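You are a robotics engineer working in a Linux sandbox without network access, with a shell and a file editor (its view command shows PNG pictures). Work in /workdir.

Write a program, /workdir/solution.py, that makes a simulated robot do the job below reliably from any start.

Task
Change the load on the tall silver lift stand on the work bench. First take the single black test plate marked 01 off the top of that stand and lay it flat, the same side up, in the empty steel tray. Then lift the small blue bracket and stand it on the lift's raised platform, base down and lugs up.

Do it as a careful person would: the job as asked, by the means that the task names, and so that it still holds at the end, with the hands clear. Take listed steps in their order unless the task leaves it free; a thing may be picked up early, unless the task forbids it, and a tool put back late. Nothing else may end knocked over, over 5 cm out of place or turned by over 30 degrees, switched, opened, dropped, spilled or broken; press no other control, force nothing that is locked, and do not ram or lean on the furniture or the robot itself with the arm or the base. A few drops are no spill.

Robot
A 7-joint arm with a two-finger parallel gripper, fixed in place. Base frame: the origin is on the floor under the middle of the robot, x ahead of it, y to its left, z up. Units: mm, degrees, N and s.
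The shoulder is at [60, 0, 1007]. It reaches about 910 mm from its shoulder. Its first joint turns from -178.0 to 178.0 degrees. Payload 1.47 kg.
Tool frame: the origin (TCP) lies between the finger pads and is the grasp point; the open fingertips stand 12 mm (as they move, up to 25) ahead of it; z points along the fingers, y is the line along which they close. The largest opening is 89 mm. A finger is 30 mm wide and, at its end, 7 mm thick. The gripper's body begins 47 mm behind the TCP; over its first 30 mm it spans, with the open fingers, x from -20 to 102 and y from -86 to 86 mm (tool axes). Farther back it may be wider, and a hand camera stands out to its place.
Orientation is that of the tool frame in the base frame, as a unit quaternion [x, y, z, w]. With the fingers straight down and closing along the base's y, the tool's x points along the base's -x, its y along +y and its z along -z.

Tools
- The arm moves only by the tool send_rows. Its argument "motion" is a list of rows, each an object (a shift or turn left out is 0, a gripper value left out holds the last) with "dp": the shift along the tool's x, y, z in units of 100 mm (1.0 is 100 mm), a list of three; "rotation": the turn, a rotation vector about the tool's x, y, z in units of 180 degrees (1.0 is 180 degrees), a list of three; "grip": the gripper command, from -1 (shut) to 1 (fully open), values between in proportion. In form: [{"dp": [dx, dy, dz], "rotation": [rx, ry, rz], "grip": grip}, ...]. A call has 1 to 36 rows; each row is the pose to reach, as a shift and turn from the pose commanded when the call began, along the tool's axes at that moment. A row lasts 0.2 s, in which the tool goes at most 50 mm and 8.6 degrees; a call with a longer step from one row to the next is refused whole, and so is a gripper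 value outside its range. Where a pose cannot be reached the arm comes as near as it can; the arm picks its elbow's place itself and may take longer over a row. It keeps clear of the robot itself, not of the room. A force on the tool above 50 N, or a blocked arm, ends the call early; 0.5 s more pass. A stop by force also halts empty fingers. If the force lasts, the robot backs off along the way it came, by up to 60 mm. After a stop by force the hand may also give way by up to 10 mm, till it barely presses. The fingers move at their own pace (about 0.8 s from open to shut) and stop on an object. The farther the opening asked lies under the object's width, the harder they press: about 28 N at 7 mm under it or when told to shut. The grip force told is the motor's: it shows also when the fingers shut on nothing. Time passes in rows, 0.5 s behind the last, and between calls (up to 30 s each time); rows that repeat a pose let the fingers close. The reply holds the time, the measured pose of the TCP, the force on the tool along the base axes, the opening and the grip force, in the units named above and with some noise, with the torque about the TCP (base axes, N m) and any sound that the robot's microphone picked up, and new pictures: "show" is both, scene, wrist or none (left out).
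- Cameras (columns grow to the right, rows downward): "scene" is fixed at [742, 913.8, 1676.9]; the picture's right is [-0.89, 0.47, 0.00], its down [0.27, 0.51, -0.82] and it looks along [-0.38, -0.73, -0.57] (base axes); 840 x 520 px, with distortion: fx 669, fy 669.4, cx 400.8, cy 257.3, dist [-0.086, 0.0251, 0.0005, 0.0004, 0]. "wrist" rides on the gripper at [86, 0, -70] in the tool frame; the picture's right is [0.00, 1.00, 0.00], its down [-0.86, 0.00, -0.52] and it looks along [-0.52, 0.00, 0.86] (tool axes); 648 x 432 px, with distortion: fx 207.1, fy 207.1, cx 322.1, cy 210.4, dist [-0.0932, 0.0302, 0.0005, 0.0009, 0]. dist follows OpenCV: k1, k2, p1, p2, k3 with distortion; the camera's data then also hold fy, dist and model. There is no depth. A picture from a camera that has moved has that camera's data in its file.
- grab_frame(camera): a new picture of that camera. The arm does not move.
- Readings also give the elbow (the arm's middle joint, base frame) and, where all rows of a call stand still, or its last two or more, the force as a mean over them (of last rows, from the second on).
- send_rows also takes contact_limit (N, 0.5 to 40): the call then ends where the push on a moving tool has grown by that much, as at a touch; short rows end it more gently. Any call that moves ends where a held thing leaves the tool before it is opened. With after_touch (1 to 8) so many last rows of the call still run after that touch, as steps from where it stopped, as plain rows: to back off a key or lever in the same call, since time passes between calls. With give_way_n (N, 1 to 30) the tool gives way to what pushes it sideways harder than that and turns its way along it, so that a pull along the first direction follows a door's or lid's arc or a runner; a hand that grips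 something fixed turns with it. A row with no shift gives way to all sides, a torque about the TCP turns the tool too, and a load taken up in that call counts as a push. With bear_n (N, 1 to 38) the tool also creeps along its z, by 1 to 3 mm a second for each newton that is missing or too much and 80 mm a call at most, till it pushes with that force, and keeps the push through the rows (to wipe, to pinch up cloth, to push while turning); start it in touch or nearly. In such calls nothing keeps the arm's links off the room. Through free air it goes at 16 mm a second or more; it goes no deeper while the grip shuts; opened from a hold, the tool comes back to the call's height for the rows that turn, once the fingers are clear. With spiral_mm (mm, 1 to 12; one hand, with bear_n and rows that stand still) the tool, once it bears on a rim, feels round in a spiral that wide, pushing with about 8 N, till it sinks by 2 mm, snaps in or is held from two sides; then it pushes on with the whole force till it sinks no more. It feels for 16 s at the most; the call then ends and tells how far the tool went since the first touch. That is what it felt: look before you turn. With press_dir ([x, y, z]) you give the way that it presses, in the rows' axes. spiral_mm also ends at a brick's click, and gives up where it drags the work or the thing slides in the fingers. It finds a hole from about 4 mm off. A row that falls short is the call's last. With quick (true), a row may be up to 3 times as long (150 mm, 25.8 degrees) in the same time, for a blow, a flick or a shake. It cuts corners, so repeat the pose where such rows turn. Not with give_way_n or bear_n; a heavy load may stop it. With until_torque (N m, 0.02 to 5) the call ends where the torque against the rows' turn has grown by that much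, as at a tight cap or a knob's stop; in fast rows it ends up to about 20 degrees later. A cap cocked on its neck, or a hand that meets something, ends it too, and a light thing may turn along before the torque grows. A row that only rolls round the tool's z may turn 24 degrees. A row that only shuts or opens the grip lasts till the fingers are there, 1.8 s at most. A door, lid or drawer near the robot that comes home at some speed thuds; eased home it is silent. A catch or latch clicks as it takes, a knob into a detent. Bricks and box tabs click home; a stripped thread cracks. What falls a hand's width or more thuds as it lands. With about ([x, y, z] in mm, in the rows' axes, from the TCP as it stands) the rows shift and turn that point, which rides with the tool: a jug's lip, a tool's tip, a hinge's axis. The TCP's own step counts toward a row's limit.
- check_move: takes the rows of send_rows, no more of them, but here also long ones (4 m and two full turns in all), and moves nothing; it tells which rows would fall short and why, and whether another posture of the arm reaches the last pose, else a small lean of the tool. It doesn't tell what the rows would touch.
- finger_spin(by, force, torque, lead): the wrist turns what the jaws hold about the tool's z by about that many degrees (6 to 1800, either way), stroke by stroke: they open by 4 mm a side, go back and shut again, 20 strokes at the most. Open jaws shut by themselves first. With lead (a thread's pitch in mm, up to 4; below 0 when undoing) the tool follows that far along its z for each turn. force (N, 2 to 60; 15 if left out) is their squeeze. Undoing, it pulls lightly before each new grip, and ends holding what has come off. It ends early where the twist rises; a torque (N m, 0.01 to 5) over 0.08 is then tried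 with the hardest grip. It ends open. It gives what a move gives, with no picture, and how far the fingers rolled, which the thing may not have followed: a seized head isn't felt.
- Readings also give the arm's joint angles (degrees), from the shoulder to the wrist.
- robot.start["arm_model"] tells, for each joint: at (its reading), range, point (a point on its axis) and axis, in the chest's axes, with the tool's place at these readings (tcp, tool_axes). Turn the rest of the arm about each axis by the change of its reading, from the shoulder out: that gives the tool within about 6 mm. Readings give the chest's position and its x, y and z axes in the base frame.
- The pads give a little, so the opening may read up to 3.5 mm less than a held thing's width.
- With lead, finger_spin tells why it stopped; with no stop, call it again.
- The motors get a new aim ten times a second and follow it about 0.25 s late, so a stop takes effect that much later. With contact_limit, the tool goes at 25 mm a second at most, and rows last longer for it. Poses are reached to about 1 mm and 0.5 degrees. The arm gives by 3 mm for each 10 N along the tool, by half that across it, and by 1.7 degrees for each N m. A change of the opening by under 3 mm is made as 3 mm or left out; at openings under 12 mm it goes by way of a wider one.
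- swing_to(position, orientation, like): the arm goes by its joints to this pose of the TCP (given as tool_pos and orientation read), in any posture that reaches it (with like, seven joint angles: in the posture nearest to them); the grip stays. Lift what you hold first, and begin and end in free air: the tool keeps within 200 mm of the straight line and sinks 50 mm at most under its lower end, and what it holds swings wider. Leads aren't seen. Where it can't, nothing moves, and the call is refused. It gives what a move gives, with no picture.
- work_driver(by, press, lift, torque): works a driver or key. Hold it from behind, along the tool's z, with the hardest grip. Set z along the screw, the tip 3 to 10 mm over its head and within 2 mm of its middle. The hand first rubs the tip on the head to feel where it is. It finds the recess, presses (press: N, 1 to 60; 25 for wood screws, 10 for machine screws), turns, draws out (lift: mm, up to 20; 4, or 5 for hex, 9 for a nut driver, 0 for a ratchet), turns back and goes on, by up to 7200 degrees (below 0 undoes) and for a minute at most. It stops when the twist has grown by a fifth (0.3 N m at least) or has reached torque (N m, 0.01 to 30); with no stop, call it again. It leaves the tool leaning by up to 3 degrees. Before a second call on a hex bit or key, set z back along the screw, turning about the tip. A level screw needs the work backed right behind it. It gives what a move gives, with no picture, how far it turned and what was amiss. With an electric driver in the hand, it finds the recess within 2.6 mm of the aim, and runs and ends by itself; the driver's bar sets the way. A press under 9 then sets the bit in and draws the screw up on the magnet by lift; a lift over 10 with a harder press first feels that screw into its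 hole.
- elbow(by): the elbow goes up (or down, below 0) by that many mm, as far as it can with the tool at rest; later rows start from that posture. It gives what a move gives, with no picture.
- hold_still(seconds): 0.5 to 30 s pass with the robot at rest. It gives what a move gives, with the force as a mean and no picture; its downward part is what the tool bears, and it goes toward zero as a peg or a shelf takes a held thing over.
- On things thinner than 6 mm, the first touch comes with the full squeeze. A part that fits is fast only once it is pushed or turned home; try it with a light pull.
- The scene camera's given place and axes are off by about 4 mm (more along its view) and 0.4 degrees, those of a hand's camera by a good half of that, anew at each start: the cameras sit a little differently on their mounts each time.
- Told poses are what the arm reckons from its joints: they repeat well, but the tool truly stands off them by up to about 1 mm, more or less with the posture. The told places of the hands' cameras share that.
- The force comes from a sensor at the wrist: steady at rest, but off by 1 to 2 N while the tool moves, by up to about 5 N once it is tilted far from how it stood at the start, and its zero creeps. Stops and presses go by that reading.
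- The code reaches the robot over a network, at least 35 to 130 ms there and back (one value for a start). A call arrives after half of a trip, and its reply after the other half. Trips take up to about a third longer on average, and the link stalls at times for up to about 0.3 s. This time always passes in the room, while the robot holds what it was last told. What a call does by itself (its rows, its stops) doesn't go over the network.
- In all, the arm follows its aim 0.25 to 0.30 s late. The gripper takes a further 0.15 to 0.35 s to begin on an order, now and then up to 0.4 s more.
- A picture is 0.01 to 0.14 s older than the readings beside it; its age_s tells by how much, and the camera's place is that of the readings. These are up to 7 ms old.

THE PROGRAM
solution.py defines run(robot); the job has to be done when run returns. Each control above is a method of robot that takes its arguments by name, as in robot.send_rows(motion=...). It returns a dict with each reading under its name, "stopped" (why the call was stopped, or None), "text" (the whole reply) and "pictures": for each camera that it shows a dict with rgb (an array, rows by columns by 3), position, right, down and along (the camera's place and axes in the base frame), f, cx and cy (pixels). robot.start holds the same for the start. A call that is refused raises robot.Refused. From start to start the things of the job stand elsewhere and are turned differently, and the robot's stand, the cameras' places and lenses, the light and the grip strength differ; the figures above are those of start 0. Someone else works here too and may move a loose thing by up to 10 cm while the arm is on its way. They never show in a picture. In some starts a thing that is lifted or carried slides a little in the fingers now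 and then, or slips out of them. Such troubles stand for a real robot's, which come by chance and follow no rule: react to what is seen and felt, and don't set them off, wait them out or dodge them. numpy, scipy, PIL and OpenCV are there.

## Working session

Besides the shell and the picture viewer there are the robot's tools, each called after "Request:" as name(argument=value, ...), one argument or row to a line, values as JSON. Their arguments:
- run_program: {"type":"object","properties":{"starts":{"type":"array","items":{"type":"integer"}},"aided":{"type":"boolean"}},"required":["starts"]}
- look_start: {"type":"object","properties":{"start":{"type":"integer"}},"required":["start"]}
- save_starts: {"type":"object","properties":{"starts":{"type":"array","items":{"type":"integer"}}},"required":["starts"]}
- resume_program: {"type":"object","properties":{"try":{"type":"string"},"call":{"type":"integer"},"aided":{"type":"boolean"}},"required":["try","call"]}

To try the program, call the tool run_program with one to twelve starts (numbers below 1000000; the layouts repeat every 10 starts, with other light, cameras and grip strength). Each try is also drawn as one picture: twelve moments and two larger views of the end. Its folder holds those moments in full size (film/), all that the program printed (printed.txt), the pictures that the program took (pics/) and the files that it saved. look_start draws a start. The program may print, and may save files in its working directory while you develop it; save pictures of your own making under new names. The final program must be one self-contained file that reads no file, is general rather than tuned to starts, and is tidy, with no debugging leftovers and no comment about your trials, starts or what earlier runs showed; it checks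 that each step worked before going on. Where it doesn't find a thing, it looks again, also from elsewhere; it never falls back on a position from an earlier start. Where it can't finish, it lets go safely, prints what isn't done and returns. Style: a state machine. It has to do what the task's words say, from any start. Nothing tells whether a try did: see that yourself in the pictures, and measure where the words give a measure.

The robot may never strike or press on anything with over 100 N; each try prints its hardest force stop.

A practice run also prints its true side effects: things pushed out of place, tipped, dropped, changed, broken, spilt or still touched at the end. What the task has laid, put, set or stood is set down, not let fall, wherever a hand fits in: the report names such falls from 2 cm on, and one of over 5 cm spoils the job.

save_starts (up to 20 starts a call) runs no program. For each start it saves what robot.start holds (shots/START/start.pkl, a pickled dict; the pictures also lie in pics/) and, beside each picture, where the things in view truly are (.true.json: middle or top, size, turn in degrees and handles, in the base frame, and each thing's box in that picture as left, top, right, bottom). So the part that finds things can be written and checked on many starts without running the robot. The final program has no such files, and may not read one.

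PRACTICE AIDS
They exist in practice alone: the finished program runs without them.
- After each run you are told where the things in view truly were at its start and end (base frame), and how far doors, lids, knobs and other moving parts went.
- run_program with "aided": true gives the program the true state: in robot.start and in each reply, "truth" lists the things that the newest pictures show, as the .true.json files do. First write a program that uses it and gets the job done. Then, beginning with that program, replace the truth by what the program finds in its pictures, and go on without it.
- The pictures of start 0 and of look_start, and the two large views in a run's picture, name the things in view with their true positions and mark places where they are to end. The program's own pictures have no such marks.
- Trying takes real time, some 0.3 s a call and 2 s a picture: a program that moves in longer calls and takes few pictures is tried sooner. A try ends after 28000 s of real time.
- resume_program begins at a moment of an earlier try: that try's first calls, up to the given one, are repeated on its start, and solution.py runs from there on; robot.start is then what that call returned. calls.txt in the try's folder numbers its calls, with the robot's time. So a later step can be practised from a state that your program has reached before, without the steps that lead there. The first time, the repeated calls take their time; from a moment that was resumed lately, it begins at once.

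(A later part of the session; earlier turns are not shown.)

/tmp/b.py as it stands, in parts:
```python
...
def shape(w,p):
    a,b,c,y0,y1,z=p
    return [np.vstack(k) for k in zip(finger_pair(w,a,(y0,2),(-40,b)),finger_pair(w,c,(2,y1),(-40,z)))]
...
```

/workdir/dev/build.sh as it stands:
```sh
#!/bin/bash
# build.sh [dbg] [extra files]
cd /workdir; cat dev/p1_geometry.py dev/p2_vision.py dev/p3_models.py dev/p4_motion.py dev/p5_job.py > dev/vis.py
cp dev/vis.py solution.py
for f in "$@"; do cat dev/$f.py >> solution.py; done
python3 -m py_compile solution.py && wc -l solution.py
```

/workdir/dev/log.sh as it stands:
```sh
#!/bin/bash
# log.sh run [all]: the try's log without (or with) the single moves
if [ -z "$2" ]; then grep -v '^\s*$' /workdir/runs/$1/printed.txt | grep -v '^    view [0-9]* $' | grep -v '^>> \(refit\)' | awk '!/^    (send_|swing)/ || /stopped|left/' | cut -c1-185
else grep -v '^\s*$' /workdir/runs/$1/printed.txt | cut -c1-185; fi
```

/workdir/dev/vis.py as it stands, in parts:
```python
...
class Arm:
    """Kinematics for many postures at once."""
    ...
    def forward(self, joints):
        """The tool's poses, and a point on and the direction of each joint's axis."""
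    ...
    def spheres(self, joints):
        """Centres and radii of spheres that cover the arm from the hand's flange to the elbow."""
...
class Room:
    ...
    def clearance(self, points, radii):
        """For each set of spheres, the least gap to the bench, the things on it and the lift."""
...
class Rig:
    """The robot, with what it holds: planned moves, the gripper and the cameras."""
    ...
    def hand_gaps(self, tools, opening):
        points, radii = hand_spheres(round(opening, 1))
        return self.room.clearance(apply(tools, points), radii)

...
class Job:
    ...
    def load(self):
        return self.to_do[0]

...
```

```bash
cd /workdir && dev/log.sh 011_start2 all | head -75
```

```text
>> survey
    send_ n=29 t=7.2 p=[368.4, 185.2, 1370.1] F=[1.8, 1.2, -0.3] w=88.9 J=[39, -34, -6, 95, 0, 79, -5] L=100.0 
    view 001 
    send_ n=7 t=9.7 p=[245.6, 310.4, 1370.7] F=[1.8, 1.2, -0.4] w=88.9 J=[45, -34, 8, 95, 4, 79, 3] L=100.0 
    view 002 
<< survey cpu 4.5 the test plate [ 526.4  443.9 1215.9] yaw 46.7 slope 0.0 TRUE [526.0, 443.0, 1216.0] -43.0 tilt 0 [1213.0, 1218.0]
   tray [325.7 317.2 900. ] yaw 140.7 slope 0.0  TRUE [327.0, 314.0, 903.0] 141.0 tilt None None lift [ 526.4  443.9 1213.4] yaw 46.7 slope 0.0
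>> pick
   PLAN pick az 47 tilt 30 width 80.0 at [-2.7  0.   6.3] cost 1.29 J [42. -9.  0. 90.  3. 70. -5.]
    send_ n=9 t=18.2 p=[439.1, 350.0, 1264.7] F=[1.2, 1.2, 0.1] w=88.9 J=[40, -9, 1, 89, 3, 70, -5] L=100.0 
    send_ n=2 t=19.3 p=[439.1, 350.1, 1264.7] F=[1.1, 1.1, 0.0] w=86.2 J=[40, -9, 1, 89, 3, 70, -5] L=100.0 
    view 003 
      fit refit_load colour support 0.91 seen 1.00 moved [1.2 0.3]
<< refit_load cpu 0.2 the test plate [ 526.5  442.7 1215.9] yaw 46.4 slope 0.0 TRUE [526.0, 443.0, 1216.0] -43.0 tilt 0 [1213.0, 1218.0]
    send_ n=8 t=21.8 p=[524.2, 440.8, 1254.3] F=[1.1, 1.1, -0.1] w=86.2 J=[41, 18, 3, 58, 1, 75, -3] L=100.0 
    view 004 
      fit refit_load colour support 1.00 seen 1.00 moved [0.8 0.2]
<< refit_load cpu 0.1 the test plate [ 525.8  442.8 1215.9] yaw 46.6 slope 0.0 TRUE [526.0, 443.0, 1216.0] -43.0 tilt 0 [1213.0, 1218.0]
    send_ n=4 t=23.4 p=[523.8, 441.1, 1241.2] F=[1.6, 1.4, -0.4] w=86.2 J=[41, 15, 3, 64, 0, 71, -3] L=100.0 
    send_ n=10 t=26.1 p=[524.0, 440.1, 1222.6] F=[1.2, 0.8, -0.3] w=86.2 J=[41, 14, 3, 69, 1, 68, -4] L=100.0 
    send_ n=2 t=28.1 p=[523.9, 440.3, 1222.8] F=[1.0, 1.0, -0.2] w=80.0 J=[41, 14, 3, 69, 1, 68, -4] L=99.9 
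    send_ n=7 t=29.9 p=[524.5, 440.5, 1252.2] F=[1.6, 0.9, -0.7] w=56.9 J=[41, 17, 3, 59, 1, 74, -3] L=99.8 stopped in row 7: the held thing left the tool; th
<< pick cpu 2.1 the test plate [ 525.8  442.8 1215.9] yaw 46.6 slope 0.0 TRUE [527.0, 444.0, 1216.0] -45.0 tilt 0 [1213.0, 1218.0]
PICK: the test plate left the fingers
>> inspect
    send_ n=8 t=32.4 p=[437.4, 350.0, 1264.1] F=[1.6, 0.9, -0.4] w=0.0 J=[39, -10, 2, 90, 3, 70, -5] L=99.8 
    send_ n=4 t=34.0 p=[494.8, 412.8, 1316.6] F=[1.5, 1.1, -0.5] w=0.0 J=[40, 10, 4, 61, -1, 75, 1] L=99.8 
    send_ n=2 t=36.0 p=[494.9, 412.5, 1316.7] F=[1.7, 0.9, -0.4] w=88.5 J=[40, 10, 4, 61, -1, 75, 1] L=99.8 
    view 005 
    send_ n=6 t=38.4 p=[460.6, 379.5, 1281.5] F=[2.5, 1.8, -0.5] w=88.5 J=[40, -21, 3, 121, 4, 15, -3] L=99.8 
    view 006 
<< inspect cpu 1.5 the test plate [ 527.2  444.3 1216.7] yaw 45.4 slope 3.8 TRUE [527.0, 444.0, 1216.0] -45.0 tilt 0 [1213.0, 1218.0]
>> pick
   PLAN pick az 45 tilt 31 width 80.0 at [-2.   0.   6.7] cost 1.51 J [ 42. -10.   0.  91.   2.  68.  -4.]
    send_ n=7 t=43.1 p=[441.1, 352.7, 1265.5] F=[1.2, 0.9, -0.2] w=88.5 J=[40, -10, 2, 91, 3, 68, -4] L=99.8 
    send_ n=2 t=44.1 p=[441.1, 352.7, 1265.6] F=[1.2, 0.9, -0.3] w=85.4 J=[40, -10, 2, 91, 3, 68, -4] L=99.8 
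    view 007 
      fit refit_load colour support 0.88 seen 1.00 moved [1.  0.4]
<< refit_load cpu 0.1 the test plate [ 527.9  445.  1216.7] yaw 45.0 slope 3.8 TRUE [527.0, 444.0, 1216.0] -45.0 tilt 0 [1213.0, 1218.0]
    send_ n=8 t=46.7 p=[526.6, 444.7, 1254.1] F=[1.9, 0.3, -0.6] w=85.4 J=[41, 17, 4, 59, 0, 73, -1] L=99.8 
    send_ n=1 t=47.6 p=[526.7, 443.8, 1256.5] F=[1.0, 0.8, -0.3] w=85.4 J=[41, 18, 4, 59, 0, 73, -1] L=99.8 
    view 008 
      fit refit_load colour support 0.95 seen 1.00 moved [2.9 0.3]
<< refit_load cpu 0.1 the test plate [ 527.2  444.1 1214.1] yaw 45.3 slope 3.8 TRUE [527.0, 444.0, 1216.0] -45.0 tilt 0 [1213.0, 1218.0]
    send_ n=1 t=48.6 p=[525.9, 442.9, 1252.8] F=[1.3, 0.8, -0.4] w=85.4 J=[41, 16, 4, 62, -1, 71, -2] L=99.8 
    send_ n=1 t=49.5 p=[526.0, 442.8, 1253.0] F=[1.3, 1.0, -0.4] w=85.4 J=[40, 17, 4, 60, 0, 72, -2] L=99.8 
    send_ n=4 t=50.9 p=[526.3, 443.4, 1240.4] F=[1.6, 1.1, -0.3] w=85.4 J=[40, 15, 4, 64, 0, 69, -2] L=99.8 
    send_ n=10 t=53.6 p=[525.9, 443.3, 1220.5] F=[1.3, 0.8, -0.2] w=85.4 J=[40, 13, 4, 72, 0, 64, -1] L=99.8 
    send_ n=2 t=55.8 p=[525.5, 443.0, 1222.1] F=[1.2, 1.9, 2.5] w=80.0 J=[40, 13, 4, 72, 0, 64, -1] L=99.7 
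    send_ n=7 t=57.8 p=[526.9, 442.9, 1251.5] F=[1.4, 1.1, -0.8] w=80.0 J=[40, 16, 4, 61, 0, 72, -2] L=99.7 
    send_ n=8 t=60.0 p=[468.6, 382.4, 1259.8] F=[1.3, 0.8, -0.2] w=0.8 J=[38, -2, 4, 83, 2, 68, -3] L=99.5 stopped in row 5: the held thing left the tool; th
<< pick cpu 1.8 the test plate [ 527.2  444.1 1214.1] yaw 45.3 slope 3.8 TRUE [463.0, 391.0, 902.0] -43.0 tilt 180 [900.0, 905.0]
PICK: the test plate left the fingers
>> inspect
    send_ n=3 t=61.6 p=[494.1, 412.0, 1316.3] F=[1.5, 1.5, -0.5] w=0.0 J=[39, 9, 5, 61, -1, 75, 0] L=99.5 
    send_ n=2 t=63.4 p=[494.6, 411.4, 1316.5] F=[1.2, 1.1, -0.6] w=88.9 J=[39, 9, 5, 61, -1, 75, 0] L=99.5 
    view 009 
    send_ n=6 t=65.7 p=[460.5, 380.0, 1281.5] F=[2.3, 1.8, -1.1] w=88.9 J=[39, -21, 4, 121, 3, 15, -2] L=99.5 
    view 010 
<< inspect cpu 1.3 the test plate [ 527.2  444.1 1214.1] yaw 45.3 slope 3.8 TRUE [463.0, 391.0, 902.0] -43.0 tilt 180 [900.0, 905.0]
INSPECT: the test plate is not there
>> inspect
    send_ n=12 t=69.9 p=[419.9, 337.7, 988.3] F=[2.1, 1.8, -1.0] w=88.9 J=[47, -14, -2, 155, 7, -11, -6] L=99.5 
    view 011 
    send_ n=5 t=72.3 p=[419.8, 337.1, 1099.8] F=[2.0, 1.3, -0.5] w=88.9 J=[40, -26, 3, 145, 6, 12, -4] L=99.5 
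    swing n=0 t=75.3 p=[491.7, 295.9, 1100.1] F=[1.3, 0.8, -0.3] w=88.9 J=[18, 4, -8, 109, 66, 83, -113] L=99.5 
    send_ n=6 t=77.3 p=[490.5, 296.5, 967.5] F=[1.1, 1.3, -0.2] w=88.9 J=[17, 13, -7, 118, 71, 77, -129] L=99.5 
    view 012 
      fit recognise colour support 0.99 seen 1.00 moved [0.4 0. ]
<< inspect cpu 1.7 the test plate [462.5 390.3 902.5] yaw 46.4 slope 180.0 TRUE [463.0, 391.0, 902.0] -43.0 tilt 180 [900.0, 905.0]
>> pick
   PLAN pick az 46 tilt 55 width 80.0 at [ -2.7  -0.  -19. ] cost 5.88 J [ 26. -13.  21. 135.  38.   3. -33.]
    send_ n=6 t=81.2 p=[490.1, 296.4, 1100.3] F=[1.1, 0.8, -0.1] w=88.9 J=[17, 4, -6, 110, 66, 83, -113] L=99.5 
    swing n=0 t=84.3 p=[352.4, 241.6, 1320.7] F=[1.0, 0.9, -0.4] w=88.9 J=[24, -25, 9, 89, 7, 90, -5] L=99.5 
    swing n=0 t=86.8 p=[460.5, 388.7, 1096.7] F=[2.0, 1.5, -0.7] w=88.9 J=[28, -13, 20, 135, 38, 3, -33] L=99.5 
```

```bash
cd /workdir && dev/log.sh 011_start1 all | sed -n '/PLAN pick az -152/,$p' | head -40; grep -c . runs/011_start1/calls.txt; tail -60 runs/011_start1/calls.txt | cut -c1-200 | head -30
```

```text
   PLAN pick az -152 tilt 40 width 28 at [ 5.7 -0.  31.6] cost 3.16 J [-84. -43.  74.  96.  12. 126. 131.]
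    send_ n=4 t=106.0 p=[349.5, 95.6, 1100.3] F=[0.0, 0.3, -0.4] w=88.3 J=[26, -34, -5, 125, -3, 88, -53] L=99.9 
    swing n=0 t=110.4 p=[348.2, 76.9, 1106.2] F=[-0.2, 1.1, -0.2] w=88.8 J=[-84, -44, 74, 96, 12, 126, 130] L=99.9 
    send_ n=5 t=112.1 p=[348.3, 76.3, 997.0] F=[-0.1, 0.7, -0.4] w=88.8 J=[-82, -50, 78, 113, 20, 112, 132] L=99.9 
    send_ n=2 t=113.7 p=[348.4, 76.4, 997.1] F=[-0.1, 0.9, -0.4] w=53.6 J=[-82, -50, 78, 113, 20, 112, 132] L=99.9 
    view 014 
      fit refit_load yellow support 0.95 seen 1.00 moved [1.4 0.1]
<< refit_load cpu 0.1 the blue bracket [344.3  75.  900. ] yaw 27.9 slope 0.0 TRUE [344.0, 74.0, 919.0] 28.0 tilt 0 [900.0, 938.0]
    send_ n=1 t=114.7 p=[350.0, 78.1, 996.3] F=[-0.4, 0.8, -0.7] w=53.6 J=[-82, -50, 79, 112, 20, 112, 132] L=99.9 
    send_ n=7 t=116.7 p=[348.9, 77.6, 970.5] F=[-0.3, 1.1, -0.7] w=53.6 J=[-82, -51, 81, 115, 22, 109, 132] L=99.9 
    send_ n=20 t=121.3 p=[349.0, 77.7, 932.1] F=[-0.4, 0.9, -0.6] w=53.6 J=[-83, -53, 85, 119, 25, 105, 133] L=99.9 
    send_ n=2 t=122.9 p=[348.9, 77.7, 932.2] F=[-0.3, 0.7, -0.3] w=28.0 J=[-83, -53, 85, 119, 25, 105, 133] L=99.9 
    send_ n=13 t=126.1 p=[349.6, 77.4, 995.7] F=[-0.3, 0.5, -1.2] w=28.0 J=[-82, -50, 79, 112, 20, 112, 132] L=99.9 
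<< pick cpu 1.4 the blue bracket [344.3  75.  900. ] yaw 27.9 slope 0.0 TRUE [345.0, 74.0, 983.0] 28.0 tilt 0 [963.0, 1002.0]
>> place
   PLAN place final True [ 557.3  403.4 1245.8] az 47 tilt 40 cost 0.78 J [ 34. -15.  -0.  97.  10.  59. -16.]
    send_ n=5 t=127.9 p=[349.1, 76.9, 1100.7] F=[-0.1, 0.8, -0.8] w=28.0 J=[-85, -44, 74, 97, 13, 126, 130] L=99.9 
<< place cpu 0.3 the blue bracket [344.3  75.  900. ] yaw 27.9 slope 0.0 TRUE [344.0, 74.0, 1088.0] 28.0 tilt 0 [1069.0, 1107.0]
PLACE: there is no clear way there
>> place
   PLAN place final True [ 557.3  403.4 1245.8] az 47 tilt 40 cost 2.77 J [ 34. -15.  -0.  97.  10.  59. -16.]
<< place cpu 0.3 the blue bracket [344.3  75.  900. ] yaw 27.9 slope 0.0 TRUE [344.0, 74.0, 1088.0] 28.0 tilt 0 [1069.0, 1107.0]
PLACE: there is no clear way there
>> place
   PLAN place final True [ 557.3  403.4 1245.8] az 47 tilt 40 cost 4.77 J [ 34. -15.  -0.  97.  10.  59. -16.]
<< place cpu 0.3 the blue bracket [344.3  75.  900. ] yaw 27.9 slope 0.0 TRUE [344.0, 74.0, 1088.0] 28.0 tilt 0 [1069.0, 1107.0]
PLACE: there is no clear way there
>> place
   PLAN place final True [ 557.3  403.4 1245.8] az 47 tilt 40 cost 6.77 J [ 34. -15.  -0.  97.  10.  59. -16.]
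<< place cpu 0.3 the blue bracket [344.3  75.  900. ] yaw 27.9 slope 0.0 TRUE [344.0, 74.0, 1088.0] 28.0 tilt 0 [1069.0, 1107.0]
PLACE: there is no clear way there
>> place
   PLAN place final True [ 557.3  403.4 1245.8] az 47 tilt 40 cost 8.77 J [ 34. -15.  -0.  97.  10.  59. -16.]
<< place cpu 0.3 the blue bracket [344.3  75.  900. ] yaw 27.9 slope 0.0 TRUE [344.0, 74.0, 1088.0] 28.0 tilt 0 [1069.0, 1107.0]
PLACE: there is no clear way there
>> place
   PLAN place final True [ 557.3  403.4 1245.8] az 47 tilt 40 cost 10.77 J [ 34. -15.  -0.  97.  10.  59. -16.]
<< place cpu 0.3 the blue bracket [344.3  75.  900. ] yaw 27.9 slope 0.0 TRUE [344.0, 74.0, 1088.0] 28.0 tilt 0 [1069.0, 1107.0]
PLACE: there is no clear way there
>> place
85
26 45.9 s send_rows
27 47.6 s send_rows
28 48.8 s send_rows
29 52.0 s send_rows
30 52.2 s grab_frame
31 52.7 s check_move
32 55.9 s send_rows
33 56.9 s send_rows
34 57.0 s grab_frame
35 57.3 s check_move
36 59.9 s send_rows
37 60.0 s grab_frame
38 63.2 s send_rows
39 67.7 s swing_to
40 67.8 s check_move
41 69.4 s send_rows
42 71.0 s send_rows
43 71.1 s grab_frame
44 73.2 s send_rows
45 77.8 s send_rows
46 79.6 s send_rows
47 81.4 s send_rows
48 83.2 s send_rows
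49 83.3 s check_move
50 84.9 s send_rows
51 86.5 s send_rows
52 86.6 s grab_frame
53 88.2 s send_rows
54 92.6 s swing_to
55 92.7 s check_move
```

```bash
cd /workdir && dev/log.sh 011_start2 | sed -n '28,400p' | grep -v 'fit refit\|^   tray\|<< refit_load\|^>> ' | cut -c1-165 | head -120
```

```text
      fit recognise colour support 0.99 seen 1.00 moved [0.4 0. ]
<< inspect cpu 1.7 the test plate [462.5 390.3 902.5] yaw 46.4 slope 180.0 TRUE [463.0, 391.0, 902.0] -43.0 tilt 180 [900.0, 905.0]
   PLAN pick az 46 tilt 55 width 80.0 at [ -2.7  -0.  -19. ] cost 5.88 J [ 26. -13.  21. 135.  38.   3. -33.]
    send_ n=13 t=102.6 p=[460.0, 388.3, 985.8] F=[2.2, 1.3, -0.5] w=0.0 J=[73, 2, -24, 121, 147, -3, -144] L=99.5 stopped in row 13: the held thing left the tool; t
<< pick cpu 1.4 the test plate [462.4 390.5 902.5] yaw 46.5 slope 180.0 TRUE [464.0, 389.0, 902.0] -43.0 tilt 180 [900.0, 905.0]
PICK: the test plate left the fingers
      fit recognise colour support 0.98 seen 1.00 moved [0.5 0.1]
<< inspect cpu 2.1 the test plate [463.2 388.9 902.5] yaw 46.5 slope 180.0 TRUE [464.0, 389.0, 902.0] -43.0 tilt 180 [900.0, 905.0]
   PLAN pick az 46 tilt 55 width 80.0 at [ -2.7  -0.  -19. ] cost 5.89 J [ 27. -13.  21. 135.  39.   3. -34.]
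<< pick cpu 1.6 the test plate [463.1 389.4 902.5] yaw 46.4 slope 180.0 TRUE [464.0, 390.0, 967.0] -43.0 tilt 180 [964.0, 969.0]
   PLAN place final False [132.7 447.9 943.1] az 123 tilt -35 cost 1.91 J [ 93.  22.  -2.  64. -21. 122. -39.]
<< place cpu 0.3 the test plate [463.1 389.4 902.5] yaw 46.4 slope 180.0 TRUE [464.0, 390.0, 967.0] -43.0 tilt 180 [964.0, 969.0]
PLACE: there is no clear way up
   PLAN place final False [124.8 435.3 943.1] az 168 tilt -35 cost 1.93 J [ 98.  -2.   2.  99. -33.  95. -69.]
<< place cpu 0.3 the test plate [463.1 389.4 902.5] yaw 46.4 slope 180.0 TRUE [464.0, 390.0, 967.0] -43.0 tilt 180 [964.0, 969.0]
PLACE: there is no clear way up
   PLAN place final False [128.1 420.8 943.1] az -147 tilt -35 cost 1.99 J [  93.  -26.    2.  127.  -33.   64. -109.]
<< place cpu 0.3 the test plate [463.1 389.4 902.5] yaw 46.4 slope 180.0 TRUE [464.0, 390.0, 967.0] -43.0 tilt 180 [964.0, 969.0]
PLACE: there is no clear way up
   PLAN place final False [159.9 443.3 943.1] az 33 tilt -35 cost 2.00 J [ 67.  23.  -2.  64.  21. 123.  38.]
<< place cpu 0.2 the test plate [463.1 389.4 902.5] yaw 46.4 slope 180.0 TRUE [464.0, 390.0, 967.0] -43.0 tilt 180 [964.0, 969.0]
PLACE: there is no clear way up
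   PLAN place final False [176.1 499.7 943.1] az 164 tilt -35 cost 2.24 J [ 92.  12.   1.  82. -34.  96. -72.]
      fit look colour support 0.78 seen 0.82 moved [4.  5.5]
    view 017 held [195.8 495.2 970.2] yaw -147.3 slope 90.2 change [[-0.0, 0.0, -0.0], [0.0, 0.0, 0.0]] TRUE [198.0, 494.0, 968.0] 75.0 tilt 90 [928.0, 1008.0]
    send_ n=7 t=155.7 p=[176.1, 500.1, 954.9] F=[1.1, 0.7, -0.3] w=80.0 J=[48, 22, 50, 102, -49, 84, -51] L=99.5 stopped in row 7: the force on the tool changed by
    send_ n=4 t=157.9 p=[175.2, 499.4, 954.8] F=[1.0, 0.6, -0.7] w=80.0 J=[48, 22, 50, 103, -49, 84, -51] L=99.5 stopped in row 4: the force on the tool changed by
<< place cpu 0.4 the test plate [195. 495. 940.] yaw -15.3 slope 90.0 TRUE [194.0, 494.0, 945.0] 75.0 tilt 82 [900.0, 989.0]
      fit check colour support 0.35 seen 1.00 moved [8.8 5.7]
<< check cpu 0.1 the test plate [195. 495. 940.] yaw -15.3 slope 90.0 TRUE [142.0, 511.0, 902.0] 70.0 tilt 0 [900.0, 905.0]
CHECK: the test plate does not lie as it was put
      fit recognise colour support 1.00 seen 1.00 moved [0.4 0.2]
<< inspect cpu 1.4 the test plate [141.7 511.4 902.5] yaw 69.4 slope 0.0 TRUE [142.0, 511.0, 902.0] 70.0 tilt 0 [900.0, 905.0]
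      fit recognise colour support 1.00 seen 1.00 moved [0.2 0. ]
<< inspect cpu 1.3 the test plate [141.5 510.7 902.5] yaw 69.5 slope 0.0 TRUE [142.0, 511.0, 902.0] 70.0 tilt 0 [900.0, 905.0]
   PLAN pick az 69 tilt 0 width 80.0 at [ 0.   0.  13.3] cost 3.95 J [80.  8.  1. 87. -0. 85. 12.]
    send_ n=13 t=194.5 p=[141.1, 510.5, 946.6] F=[-0.1, -0.2, -0.7] w=50.3 J=[28, 18, 59, 108, -17, 64, 24] L=99.5 stopped in row 7: the held thing left the tool; th
<< pick cpu 0.8 the test plate [142.  511.  902.5] yaw 69.4 slope 0.0 TRUE [147.0, 509.0, 902.0] 70.0 tilt 0 [900.0, 905.0]
PICK: the test plate left the fingers
      fit recognise colour support 1.00 seen 1.00 moved [0.2 0. ]
<< inspect cpu 1.2 the test plate [146.6 508.8 902.5] yaw 70.2 slope 0.0 TRUE [147.0, 509.0, 902.0] 70.0 tilt 0 [900.0, 905.0]
   PLAN pick az 70 tilt 0 width 80.0 at [ 0.   0.  13.3] cost 3.97 J [79.  8.  1. 87. -0. 85. 10.]
<< pick cpu 0.8 the test plate [146.9 509.2 902.5] yaw 70.1 slope 0.0 TRUE [147.0, 509.0, 967.0] 71.0 tilt 0 [964.0, 970.0]
   PLAN place final True [324.4 313.3 919.5] az 51 tilt 0 cost 0.30 J [ 43. -13.   6. 110.   1.  83.  -2.]
    send_ n=11 t=221.9 p=[322.4, 314.7, 984.3] F=[0.5, -0.5, -0.7] w=65.9 J=[2, -17, 44, 127, 13, 66, -12] L=99.5 stopped in row 11: the held thing left the tool; t
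<< place cpu 0.2 the test plate [146.9 509.2 902.5] yaw 70.1 slope 0.0 TRUE [306.0, 330.0, 906.0] 54.0 tilt 0 [904.0, 909.0]
PLACE: the test plate left the fingers
      fit recognise colour support 0.98 seen 1.00 moved [0.1 0. ]
<< inspect cpu 1.3 the test plate [305.6 330.5 905.5] yaw 53.5 slope 0.0 TRUE [306.0, 330.0, 906.0] 54.0 tilt 0 [904.0, 909.0]
   PLAN pick az 54 tilt 0 width 80.0 at [ 0.   0.  13.3] cost 3.90 J [ 47. -13.   5. 110.   1.  83.  -1.]
<< pick cpu 0.9 the test plate [305.7 330.2 905.5] yaw 53.5 slope 0.0 TRUE [305.0, 330.0, 969.0] 54.0 tilt 0 [966.0, 971.0]
   PLAN place final True [325.8 315.5 920.7] az 141 tilt 0 cost 0.41 J [ 56. -13.  -5. 109.  -1.  84. -90.]
    send_ n=18 t=249.3 p=[316.8, 322.1, 984.0] F=[0.0, 0.0, -0.4] w=41.3 J=[10, -15, 38, 126, 10, 66, -58] L=99.5 stopped in row 10: the held thing left the tool; t
<< place cpu 0.2 the test plate [305.7 330.2 905.5] yaw 53.5 slope 0.0 TRUE [311.0, 326.0, 906.0] 87.0 tilt 0 [904.0, 909.0]
PLACE: the test plate left the fingers
      fit recognise colour support 0.99 seen 1.00 moved [0.1 0. ]
<< inspect cpu 1.4 the test plate [310.7 325.8 905.5] yaw -2.7 slope 0.0 TRUE [311.0, 326.0, 906.0] 87.0 tilt 0 [904.0, 909.0]
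   PLAN pick az 87 tilt 0 width 80.0 at [ 0.   0.  13.3] cost 3.94 J [ 46. -13.   5. 110.   1.  83. -36.]
<< pick cpu 0.8 the test plate [310.6 324.9 905.5] yaw -2.6 slope 0.0 TRUE [310.0, 324.0, 968.0] 87.0 tilt 0 [966.0, 971.0]
   PLAN place final True [326.2 314.7 920.6] az 51 tilt -0 cost 0.24 J [ 44. -12.   5. 109.   1.  84.  -2.]
      fit look colour support 1.00 seen 0.77 moved [0.5 0.3]
    view 033 held [325.5 314.4 935.6] yaw -39.4 slope 0.4 change [[0.4, 0.0, 0.4], [0.0, -0.3, 0.0]] TRUE [326.0, 315.0, 936.0] 51.0 tilt 0 [933.0, 939.0]
<< place cpu 0.6 the test plate [310.6 324.9 905.5] yaw -2.6 slope 0.0 TRUE [326.0, 315.0, 936.0] 51.0 tilt 0 [933.0, 939.0]
      fit look colour support 1.00 seen 0.77 moved [0.1 0.1]
    view 034 held [325.3 313.9 972.1] yaw -39.9 slope 0.5 change [[-0.1, -0.0, -0.1], [0.0, 0.1, 0.0]] TRUE [326.0, 314.0, 973.0] 50.0 tilt 0 [970.0, 975.0]
<< find_tray cpu 0.1 the test plate [310.6 324.9 905.5] yaw -2.6 slope 0.0 TRUE [326.0, 314.0, 973.0] 50.0 tilt 0 [970.0, 975.0]
   PLAN place final True [326.  312.7 920.3] az 50 tilt -0 cost 0.27 J [ 43. -13.   5. 109.   1.  84.  -2.]
    send_ n=7 t=284.0 p=[325.6, 312.8, 966.3] F=[0.2, -0.6, 0.1] w=66.7 J=[-7, -18, 52, 128, 16, 65, -13] L=99.5 stopped in row 4: the held thing left the tool; th
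<< place cpu 0.1 the test plate [310.6 324.9 905.5] yaw -2.6 slope 0.0 TRUE [324.0, 314.0, 906.0] 52.0 tilt 0 [904.0, 909.0]
PLACE: the test plate left the fingers
      fit recognise colour support 1.00 seen 1.00 moved [0.1 0.1]
<< inspect cpu 1.4 the test plate [323.5 314.4 905.5] yaw 51.9 slope 0.0 TRUE [324.0, 314.0, 906.0] 52.0 tilt 0 [904.0, 909.0]
   PLAN pick az 52 tilt 0 width 80.0 at [ 0.   0.  13.3] cost 3.93 J [ 44. -13.   6. 110.   1.  83.  -3.]
    send_ n=13 t=307.1 p=[323.4, 313.3, 968.3] F=[0.5, -0.7, -0.3] w=67.5 J=[-6, -19, 52, 128, 16, 65, -16] L=99.5 stopped in row 9: the held thing left the tool; th
<< pick cpu 1.0 the test plate [323.5 314.1 905.5] yaw 51.9 slope 0.0 TRUE [325.0, 313.0, 906.0] 53.0 tilt 0 [904.0, 909.0]
PICK: the test plate left the fingers
      fit recognise colour support 1.00 seen 1.00 moved [0.1 0. ]
<< inspect cpu 1.3 the test plate [324.1 313.1 905.5] yaw 52.5 slope 0.0 TRUE [325.0, 313.0, 906.0] 53.0 tilt 0 [904.0, 909.0]
   PLAN pick az 52 tilt 0 width 80.0 at [ 0.   0.  13.3] cost 3.93 J [ 43. -13.   6. 110.   1.  83.  -4.]
    send_ n=13 t=329.9 p=[323.8, 313.4, 973.2] F=[0.7, -0.1, -0.2] w=59.3 J=[-6, -19, 51, 128, 16, 65, -16] L=99.5 stopped in row 10: the held thing left the tool; t
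<< pick cpu 0.9 the test plate [324.3 313.  905.5] yaw 52.5 slope 0.0 TRUE [323.0, 313.0, 906.0] 51.0 tilt 0 [904.0, 909.0]
PICK: the test plate left the fingers
      fit recognise colour support 0.99 seen 1.00 moved [0.1 0. ]
<< inspect cpu 1.3 the test plate [322.7 313.2 905.5] yaw 50.8 slope 0.0 TRUE [323.0, 313.0, 906.0] 51.0 tilt 0 [904.0, 909.0]
   PLAN pick az 51 tilt 0 width 80.0 at [ 0.   0.  13.3] cost 3.93 J [ 44. -13.   6. 110.   1.  83.  -2.]
<< pick cpu 0.9 the test plate [322.9 313.  905.5] yaw 50.7 slope 0.0 TRUE [323.0, 314.0, 969.0] 51.0 tilt 0 [966.0, 972.0]
   PLAN place final True [350.  294.8 920.4] az 50 tilt 0 cost 0.75 J [ 39. -12.   5. 109.   1.  83.  -6.]
    send_ n=2 t=354.4 p=[350.3, 294.1, 985.4] F=[0.5, -0.3, -0.2] w=69.0 J=[-8, -18, 49, 126, 15, 67, -17] L=99.5 stopped in row 2: the held thing left the tool; th
<< place cpu 0.1 the test plate [322.9 313.  905.5] yaw 50.7 slope 0.0 TRUE [339.0, 305.0, 906.0] 50.0 tilt 0 [904.0, 909.0]
PLACE: the test plate left the fingers
      fit recognise colour support 1.00 seen 1.00 moved [0. 0.]
<< inspect cpu 1.3 the test plate [338.2 304.8 905.5] yaw 49.4 slope 0.0 TRUE [339.0, 305.0, 906.0] 50.0 tilt 0 [904.0, 909.0]
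   PLAN pick az 49 tilt 0 width 80.0 at [ 0.   0.  13.3] cost 3.93 J [ 41. -13.   5. 109.   1.  83.  -3.]
<< pick cpu 0.9 the test plate [338.3 304.5 905.5] yaw 49.6 slope 0.0 TRUE [338.0, 304.0, 969.0] 50.0 tilt 0 [966.0, 971.0]
   PLAN place final True [304.5 334.7 920.9] az 50 tilt -0 cost 0.79 J [ 48. -12.   5. 109.   1.  84.   2.]
      fit look colour support 1.00 seen 0.77 moved [0.6 0.5]
    view 047 held [304.1 333.9 936.4] yaw 50.1 slope 0.3 change [[-0.1, -0.0, 0.6], [-0.0, -0.5, -0.0]] TRUE [304.0, 334.0, 937.0] 50.0 tilt 0 [934.0, 940.0]
    send_ n=18 t=387.2 p=[304.7, 334.6, 920.2] F=[-0.3, -0.4, 0.7] w=80.0 J=[-8, -14, 60, 132, 15, 56, -8] L=99.5 stopped in row 12: the force on the tool changed b
    send_ n=12 t=389.7 p=[304.6, 335.1, 920.6] F=[0.0, -0.8, 0.4] w=80.0 J=[-8, -14, 60, 132, 14, 57, -8] L=99.5 stopped in row 5: the force on the tool changed by
<< place cpu 0.5 the test plate [304.2 334.1 905.5] yaw 50.4 slope 0.0 TRUE [305.0, 335.0, 906.0] 50.0 tilt 0 [904.0, 909.0]
      fit check colour support 1.00 seen 1.00 moved [1.  0.1]
<< check cpu 0.2 the test plate [304.3 335.1 905.5] yaw 50.3 slope 0.0 TRUE [305.0, 335.0, 906.0] 50.0 tilt 0 [904.0, 909.0]
      match_bracket 0.86 [407.2  91.1 900. ] yaw 140.9 slope 0.0
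<< inspect cpu 1.3 the blue bracket [407.2  91.1 900. ] yaw 140.9 slope 0.0 TRUE [407.0, 91.0, 919.0] 141.0 tilt 0 [900.0, 938.0]
   PLAN pick az -39 tilt 35 width 28 at [ 4.5 -0.  31.9] cost 2.02 J [ 32. -36.   3. 134. -33.  73.  81.]
<< pick cpu 1.2 the blue bracket [407.8  91.1 900. ] yaw 140.9 slope 0.0 TRUE [408.0, 92.0, 985.0] 141.0 tilt 0 [965.0, 1004.0]
   PLAN place final True [ 523.   439.1 1245.4] az 47 tilt 35 cost 0.42 J [ 41. -12.   0.  91.   3.  67.  -5.]
      fit look yellow support 0.94 seen 0.44 moved [1.2 2.6]
    view 052 held [ 437.2  351.3 1256.7] yaw -133.5 slope 2.7 change [[-0.4, 0.0, 0.2], [0.0, 2.6, 0.0]] TRUE [438.0, 352.0, 1276.0] -133.0 tilt 0 [1257.0, 1295.0]
    send_ n=18 t=433.6 p=[523.2, 439.6, 1245.5] F=[1.4, 0.2, 0.0] w=28.1 J=[19, 10, 28, 76, -5, 58, 1] L=99.4 stopped in row 11: the force on the tool changed b
    send_ n=12 t=436.1 p=[522.6, 438.9, 1245.5] F=[2.1, 0.1, -0.7] w=28.1 J=[19, 9, 28, 76, -5, 58, 1] L=99.3 stopped in row 5: the force on the tool changed by
<< place cpu 0.3 the blue bracket [ 526.3  443.3 1213.6] yaw -135.1 slope 0.0 TRUE [526.0, 443.0, 1232.0] -135.0 tilt 0 [1213.0, 1251.0]
      fit check yellow support 0.71 seen 1.00 moved [1.1 0.5]
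<< check cpu 0.2 the blue bracket [ 525.6  442.5 1213.9] yaw -134.6 slope 0.0 TRUE [526.0, 443.0, 1232.0] -135.0 tilt 0 [1213.0, 1251.0]
      fit review colour support 1.00 seen 1.00 moved [3.  0.1]
      fit review yellow support 0.50 seen 1.00 moved [2.7 1.2]
<< review cpu 0.3 the blue bracket [ 525.6  442.5 1213.9] yaw -134.6 slope 0.0 TRUE [526.0, 443.0, 1232.0] -135.0 tilt 0 [1213.0, 1251.0]
      match_bracket 0.82 [ 526.4  443.2 1213.6] yaw 45.2 slope 0.0
<< inspect cpu 1.4 the blue bracket [ 526.4  443.2 1213.6] yaw 45.2 slope 0.0 TRUE [526.0, 443.0, 1232.0] -135.0 tilt 0 [1213.0, 1251.0]
 END {'SURVEY': 1, 'INSPECT': 15, 'PICK': 13, 'PLACE': 12, 'FIND_TRAY': 1, 'CHECK': 3, 'REVIEW': 1} todo []                                                          
```

```bash
cd /workdir && cat dev/util.py && cat > /tmp/t1.py <<'EOF'
import sys, pickle, numpy as np
sys.path.insert(0,'/workdir/dev'); import vis; from vis import *
np.set_printoptions(precision=1, suppress=True, linewidth=170)
st=pickle.load(open('/workdir/shots/1/start.pkl','rb'))
class R: start=st; Refused=Exception
rig=Rig(R()); d=pickle.load(open('/workdir/runs/011_start1/v_014.pkl','rb'))
rig.room.lift=d['lift']; rig.room.tray=d['tray']
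print(rig.arm.low, rig.arm.high)
J0=np.array([-85, -44, 74, 97, 13, 126, 130.]); J1=np.array([34,-15,0,97,10,59,-16.])
path=np.linspace(J0,J1,12); T=rig.arm.forward(path)[0]
for t,j in zip(T,path): print(t[:3,3], t[:3,2].round(2), rig.hand_gaps(t,28), rig.room.clearance(*rig.arm.spheres(j[None])))
EOF
python3 /tmp/t1.py; grep -n 'refus\|Refus' runs/011_start1/calls.txt | head; sed -n 66,85p runs/011_start1/calls.txt; grep -n 'refit_tray' runs/011_start2/printed.txt | head -30
```

```text
import sys,glob,pickle,time,json
import numpy as np, cv2
from scipy.spatial.transform import Rotation
np.set_printoptions(precision=2,suppress=True,linewidth=170)
def tool(d):
    T=np.eye(4); T[:3,3]=d['tool_pos']; T[:3,:3]=Rotation.from_quat(d['orientation']).as_matrix(); return T
def overlay(rgb,v,items,k=3,box=None):
    im=cv2.resize((255*(rgb/255.)**.65).astype(np.uint8),None,fx=k,fy=k,interpolation=cv2.INTER_CUBIC)
    for shape,pose,col in items:
        for p in v.outline(shape,pose)[1]: cv2.circle(im,tuple(((p+.5)*k*4-2).round().astype(int)),4,col,-1,cv2.LINE_AA,2)
    return im if box is None else im[box[1]*k:box[3]*k,box[0]*k:box[2]*k]
def save(f,im): cv2.imwrite(f,np.ascontiguousarray(im[...,::-1]))
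def pic(png):
    p=json.load(open(png[:-3]+'json')); p['rgb']=cv2.imread(png)[...,::-1].copy(); return p
def load_view(f, V):
    d=pickle.load(open(f,'rb'))
    v=V.View(d['pic'], np.median(d['offsets'] or [(0,0,0)],axis=0))
    v.hide(V.finger_shape(d['opening'])+V.hand_shape(d['opening'])[:3], d['tool'], 3 if d['offsets'] else 9)
    if d['held']: v.hide(V.PLATE_SHAPE if 'plate' in d['held'] else V.BRACKET_SHAPE, d['held_pose'], 5)
    return d,v
def true_pose(d, V, name):
    t=d['truth'][{'plate':'black test plate','tray':'parts tray','bracket':'small blue bracket','lift':'lift platen top'}[name]]
    c=t.get('centre',t.get('top')); z={'plate':c[2]-.5,'tray':900,'bracket':c[2]-19,'lift':c[2]}[name]
    return V.shift(c[0],c[1],z)@V.turn('z',t['yaw'])
[-175. -116. -175.   35. -175.  -95. -175.] [175. 118. 175. 181. 175. 178. 175.]
[ 348.2   77.1 1099. ] [-0.6 -0.3 -0.8] 170.09954061414828 [261.5]
[ 358.3   92.5 1122. ] [-0.4 -0.3 -0.8] 191.46242998896605 [275.1]
[ 368.5  108.8 1146.7] [-0.2 -0.3 -0.9] 216.33089075615544 [286.5]
[ 378.8  125.8 1172.1] [-0.1 -0.3 -1. ] 243.0895007309948 [296.8]
[ 389.3  143.1 1196.9] [ 0.1 -0.2 -1. ] 268.90550662825126 [306.]
[ 400.4  161.  1220.3] [ 0.2 -0.1 -1. ] 290.78237371530986 [313.9]
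[ 412.3  179.7 1241. ] [ 0.3 -0.  -0.9] 201.030112150627 [320.7]
[ 425.2  200.2 1258.3] [ 0.4  0.1 -0.9] 177.6161548122516 [326.3]
[ 438.5  223.2 1271.5] [ 0.4  0.2 -0.9] 153.73654352502552 [330.9]
[ 451.6  249.6 1280.5] [ 0.4  0.3 -0.8] 131.91113318548082 [334.3]
[ 463.2  279.9 1285.4] [ 0.4  0.4 -0.8] 110.81080009822492 [336.8]
[ 472.   314.1 1286.4] [ 0.4  0.5 -0.8] 90.09575781856518 [338.4]
66 110.5 s check_move
67 112.1 s send_rows
68 113.7 s send_rows
69 113.8 s grab_frame
70 114.7 s send_rows
71 116.7 s send_rows
72 121.3 s send_rows
73 122.9 s send_rows
74 126.1 s send_rows
75 127.9 s send_rows
76 139.9 s check_move
77 141.9 s send_rows
78 146.8 s send_rows
79 147.6 s send_rows
80 151.8 s send_rows
81 154.6 s send_rows
82 155.4 s send_rows
83 156.7 s send_rows
84 158.1 s send_rows
85 160.1 s send_rows
96:      fit refit_tray yellow support 0.79 seen 0.68 moved [4.1 0.2]
210:      fit refit_tray yellow support 0.86 seen 0.85 moved [1.8 0.3]
238:      fit refit_tray yellow support 0.91 seen 0.86 moved [0.3 0.1]
260:      fit refit_tray yellow support 0.62 seen 0.69 moved [1.6 0.4]
267:      fit refit_tray yellow support 0.89 seen 0.72 moved [2.4 0.3]
284:      fit refit_tray yellow support 0.89 seen 0.85 moved [3.4 0.1]
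307:      fit refit_tray yellow support 0.89 seen 0.85 moved [0.3 0. ]
330:      fit refit_tray yellow support 0.88 seen 0.85 moved [0.1 0. ]
357:      fit refit_tray yellow support 0.89 seen 0.92 moved [0.3 0.1]
380:      fit refit_tray yellow support 0.48 seen 0.67 moved [0.3 0. ]
392:      fit refit_tray yellow support 0.83 seen 0.88 moved [0.1 0.3]
442:      fit refit_tray yellow support 1.00 seen 1.00 moved [3.2 0.2]
```

```bash
cd /workdir && cat > dev/e5.py <<'EOF'


def run(robot):
    class R: start = None
    import pickle
    st = pickle.load(open('/workdir/shots/1/start.pkl', 'rb')) if 'arm_model' not in robot.start else robot.start
    arm = Arm(st)
    J0 = np.array(robot.start['joint angles'], float); J1 = np.array([34, -15, 0, 97, 10, 59, -16.])
    print('now', J0)
    def go(J):
        T = arm.forward(J[None])[0][0]
        try:
            r = robot.swing_to(position=T[:3, 3].tolist(), orientation=Rotation.from_matrix(T[:3, :3]).as_quat().tolist(), like=J.tolist())
            print('ok', r['text'][:600]); return True
        except robot.Refused as e:
            print('refused', e); return False
    if not go(J1):
        for s in (0.25, 0.5, 0.75, 1): go(J0 + s * (J1 - J0))
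EOF
dev/build.sh e5
```

```text
1456 solution.py
```

Request:
resume_program(
  try="runs/011_start1",
  call=75,
  aided=true,
)

```text
start 1: the program ran to its end; ended at 134 s after 5 calls; force stops 0; side effects: blue part is still touched; picture: runs/012_start1/film.png
truly, at the start (base frame, mm): black test plate middle [561.0, 408.0, 1216.0], turned -43.0 degrees; parts tray top [214.0, 302.0, 903.0], turned 30.0 degrees; small blue bracket middle [332.0, 133.0, 919.0], turned 26.0 degrees; lift platen top top [561.0, 408.0, 1213.0], turned -45.0 degrees; lift platen middle [561.0, 408.0, 1181.0], slid to 100.0 (shut 0.0, open 100.0)
truly, at the end (base frame, mm): black test plate middle [214.0, 302.0, 906.0], turned 30.0 degrees; parts tray top [214.0, 302.0, 903.0], turned 30.0 degrees; small blue bracket middle [477.0, 318.0, 1271.0], turned -132.0 degrees; lift platen top top [561.0, 408.0, 1213.0], turned -45.0 degrees; lift platen middle [561.0, 408.0, 1181.0], slid to 99.9 (shut 0.0, open 100.0); air start button middle [611.0, 331.0, 938.0], slid to -0.0 (shut 0.0, open 3.0); air vent button middle [639.0, 303.0, 938.0], slid to -0.0 (shut 0.0, open 3.0); spanner middle [482.0, 256.0, 904.0], turned -48.0 degrees; hex key middle [588.0, 136.0, 902.0], turned -42.0 degrees
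truly, parts that move: lift platen slides from 0 (shut) to 100 (open) mm: 100 at the start, 99.9 to 100 on the way, 99.9 at the end; air start button slides from 0 (shut) to 3 (open) mm: -0 at the start, -0 to -0 on the way, -0 at the end; air vent button slides from 0 (shut) to 3 (open) mm: -0 at the start, -0 to -0 on the way, -0 at the end; lift lever turns from -25 (shut) to 25 (open) degrees: 25 at the start, 25 to 25 on the way, 25 at the end
now [-84.6 -44.4  73.7  96.9  12.7 125.7 129.5]
refused it found no way there; nothing moved
ok time_s: 129.5
tool_pos: [375.8, 122.1, 1168.0]
orientation: [-0.66, 0.734, -0.088, -0.134]
wrist_force: [-0.2, 0.5, -1.0]
torque: [-0.1, -0.02, 0.01]
opening: 28.0
gripper_force: 27.7
joint angles: [-54.1, -36.7, 55.0, 97.1, 11.7, 108.8, 93.6]
elbow: [5.7, 147.9, 1260.0]
chest position: [-0.0, 0.0, 1006.8]
chest axes: [[1.0, 0.0, 0.0], [0.0, 1.0, 0.0], [0.0, 0.0, 1.0]]
ok time_s: 131.0
tool_pos: [406.1, 170.6, 1233.2]
orientation: [0.916, -0.376, 0.138, -0.023]
wrist_force: [-0.1, 0.7, -1.4]
torque: [-0.11, -0.05, -0.03]
opening: 28.0
gripper_force: 28.2
joint angles: [-24.8, -29.6, 36.7, 97.0, 10.9, 92.2, 56.9]
elbow: [-25.0, 74.1, 1282.9]
chest position: [-0.0, 0.0, 1006.8]
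chest axes: [[1.0, 0.0, 0.0], [0.0, 1.0, 0.0], [0.0, 0.0, 1.0]]
ok time_s: 132.5
tool_pos: [442.2, 229.0, 1275.0]
orientation: [0.968, 0.022, 0.217, -0.121]
wrist_force: [0.1, -0.2, -1.1]
torque: [0.03, -0.02, 0.01]
opening: 28.0
gripper_force: 28.2
joint angles: [4.5, -22.4, 18.3, 97.1, 10.7, 75.5, 20.6]
elbow: [-5.9, 11.1, 1296.9]
chest position: [-0.0, 0.0, 1006.8]
chest axes: [[1.0, 0.0, 0.0], [0.0, 1.0, 0.0], [0.0, 0.0, 1.0]]
ok time_s: 134.0
tool_pos: [472.7, 314.2, 1287.0]
orientation: [0.858, 0.382, 0.317, -0.136]
wrist_force: [0.7, -0.3, -1.0]
torque: [0.04, 0.07, 0.06]
opening: 28.0
gripper_force: 28.3
joint angles: [32.7, -15.0, 1.1, 97.0, 10.3, 58.9, -16.3]
elbow: [38.1, -13.0, 1304.0]
chest position: [-0.0, 0.0, 1006.8]
chest axes: [[1.0, 0.0, 0.0], [0.0, 1.0, 0.0], [0.0, 0.0, 1.0]]
```

```bash
cd /workdir && cat dev/pv.py; dev/log.sh 011_start7 all | sed -n '/PLAN pick az -34 tilt 0/,/met something/p' | head -20; ls runs/011_start7 runs/011_start7/film | head -80 | tr '\n' ' '
```

```text
"""pv.py out cols scale pkl...: montage of saved views"""
import sys,pickle,cv2,numpy as np
out=sys.argv[1]; cols=int(sys.argv[2]); sc=float(sys.argv[3]); T=[]
for f in sys.argv[4:]:
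    d=pickle.load(open(f,'rb')); i=np.ascontiguousarray(d['pic']['rgb'][...,::-1]); i=cv2.resize(i,(int(648*sc),int(432*sc)),interpolation=cv2.INTER_CUBIC if sc>1 else cv2.INTER_AREA)
    cv2.putText(i,f[-22:]+' '+'/'.join(d['state']),(4,14),0,0.42,(255,0,255),1); T.append(i)
while len(T)%cols: T.append(np.zeros_like(T[0]))
cv2.imwrite(out,np.vstack([np.hstack(T[k:k+cols]) for k in range(0,len(T),cols)]))
   PLAN pick az -34 tilt 0 width 80.0 at [ 0.   0.  13.3] cost 4.39 J [49.  6. -0. 90.  0. 85. 83.]
    send_ n=6 t=101.4 p=[298.1, 335.9, 1100.6] F=[2.4, 0.7, 3.0] w=88.4 J=[78, -11, 12, 135, 105, -60, -64] L=99.3 
    swing n=0 t=106.0 p=[297.3, 297.5, 1319.5] F=[0.7, 0.9, 0.3] w=88.4 J=[50, -24, 0, 89, 0, 90, 0] L=99.3 
    swing n=0 t=108.4 p=[393.5, 380.6, 1091.1] F=[0.2, 0.4, 0.1] w=88.4 J=[46, 6, 3, 89, 0, 85, 83] L=99.3 
    send_ n=5 t=110.1 p=[394.1, 380.6, 980.0] F=[0.2, 0.1, 0.2] w=88.4 J=[45, 6, 4, 107, -1, 66, 83] L=99.3 
    send_ n=2 t=111.1 p=[394.1, 380.6, 980.3] F=[0.2, 0.2, 0.4] w=85.5 J=[45, 6, 4, 107, -1, 66, 83] L=99.3 
    view 015 
      fit refit_load colour support 1.00 seen 1.00 moved [0.1 0. ]
<< refit_load cpu 0.1 the test plate [393.7 380.9 902.5] yaw 56.1 slope 0.0 TRUE [393.0, 381.0, 902.0] -34.0 tilt 0 [900.0, 905.0]
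    send_ n=7 t=113.2 p=[394.1, 381.4, 955.0] F=[0.2, 0.2, 0.5] w=85.5 J=[45, 8, 4, 110, 0, 63, 83] L=99.3 
    send_ n=20 t=117.0 p=[393.7, 381.1, 927.5] F=[0.0, 0.1, 0.7] w=85.5 J=[45, 9, 4, 112, -1, 58, 83] L=99.3 stopped in row 16: the force on the tool changed b
    send_ n=1 t=117.8 p=[393.7, 381.1, 930.9] F=[0.2, 0.5, 0.0] w=85.5 J=[45, 9, 4, 112, -1, 59, 83] L=99.3 
    send_ n=11 t=119.2 p=[393.8, 381.1, 927.6] F=[0.0, -0.1, 0.4] w=85.5 J=[45, 9, 4, 112, -1, 58, 83] L=99.3 stopped in row 4: the force on the tool changed by
<< pick cpu 1.2 the test plate [393.7 380.9 902.5] yaw 56.1 slope 0.0 TRUE [393.0, 381.0, 902.0] -34.0 tilt 0 [900.0, 905.0]
PICK: the fingers met something on their way to the test plate
runs/011_start7: calls.txt film film.png pics printed.txt solution.py v_001.pkl v_002.pkl v_003.pkl v_004.pkl v_005.pkl v_006.pkl v_007.pkl v_008.pkl v_009.pkl v_010.pkl v_011.pkl v_012.pkl v_013.pkl v_014.pkl v_015.pkl v_016.pkl v_017.pkl v_018.pkl v_019.pkl v_020.pkl v_021.pkl v_022.pkl v_023.pkl v_024.pkl v_025.pkl v_026.pkl v_027.pkl v_028.pkl v_029.pkl v_030.pkl v_031.pkl v_032.pkl v_033.pkl v_034.pkl v_035.pkl v_036.pkl v_037.pkl v_038.pkl v_039.pkl v_040.pkl v_041.pkl v_042.pkl v_043.pkl v_044.pkl v_045.pkl v_046.pkl v_047.pkl v_048.pkl  runs/011_start7/film: 00_0s.png 01_27s.png 02_44s.png 03_69s.png 04_86s.png 05_117s.png 06_141s.png 07_181s.png 08_217s.png 09_270s.png 10_319s.png 11_380s.png 
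```

```bash
cd /workdir && python3 - <<'EOF'
import cv2, numpy as np, pickle
a=cv2.imread('runs/011_start7/film/05_117s.png'); print(a.shape)
d=pickle.load(open('runs/011_start7/v_015.pkl','rb')); b=np.ascontiguousarray(d['pic']['rgb'][...,::-1])
h=a.shape[0]; b=cv2.resize(b,(int(648*h/432),h))
cv2.imwrite('/tmp/a.png',np.hstack([a,b]))
EOF
```

```text
(400, 640, 3)
```

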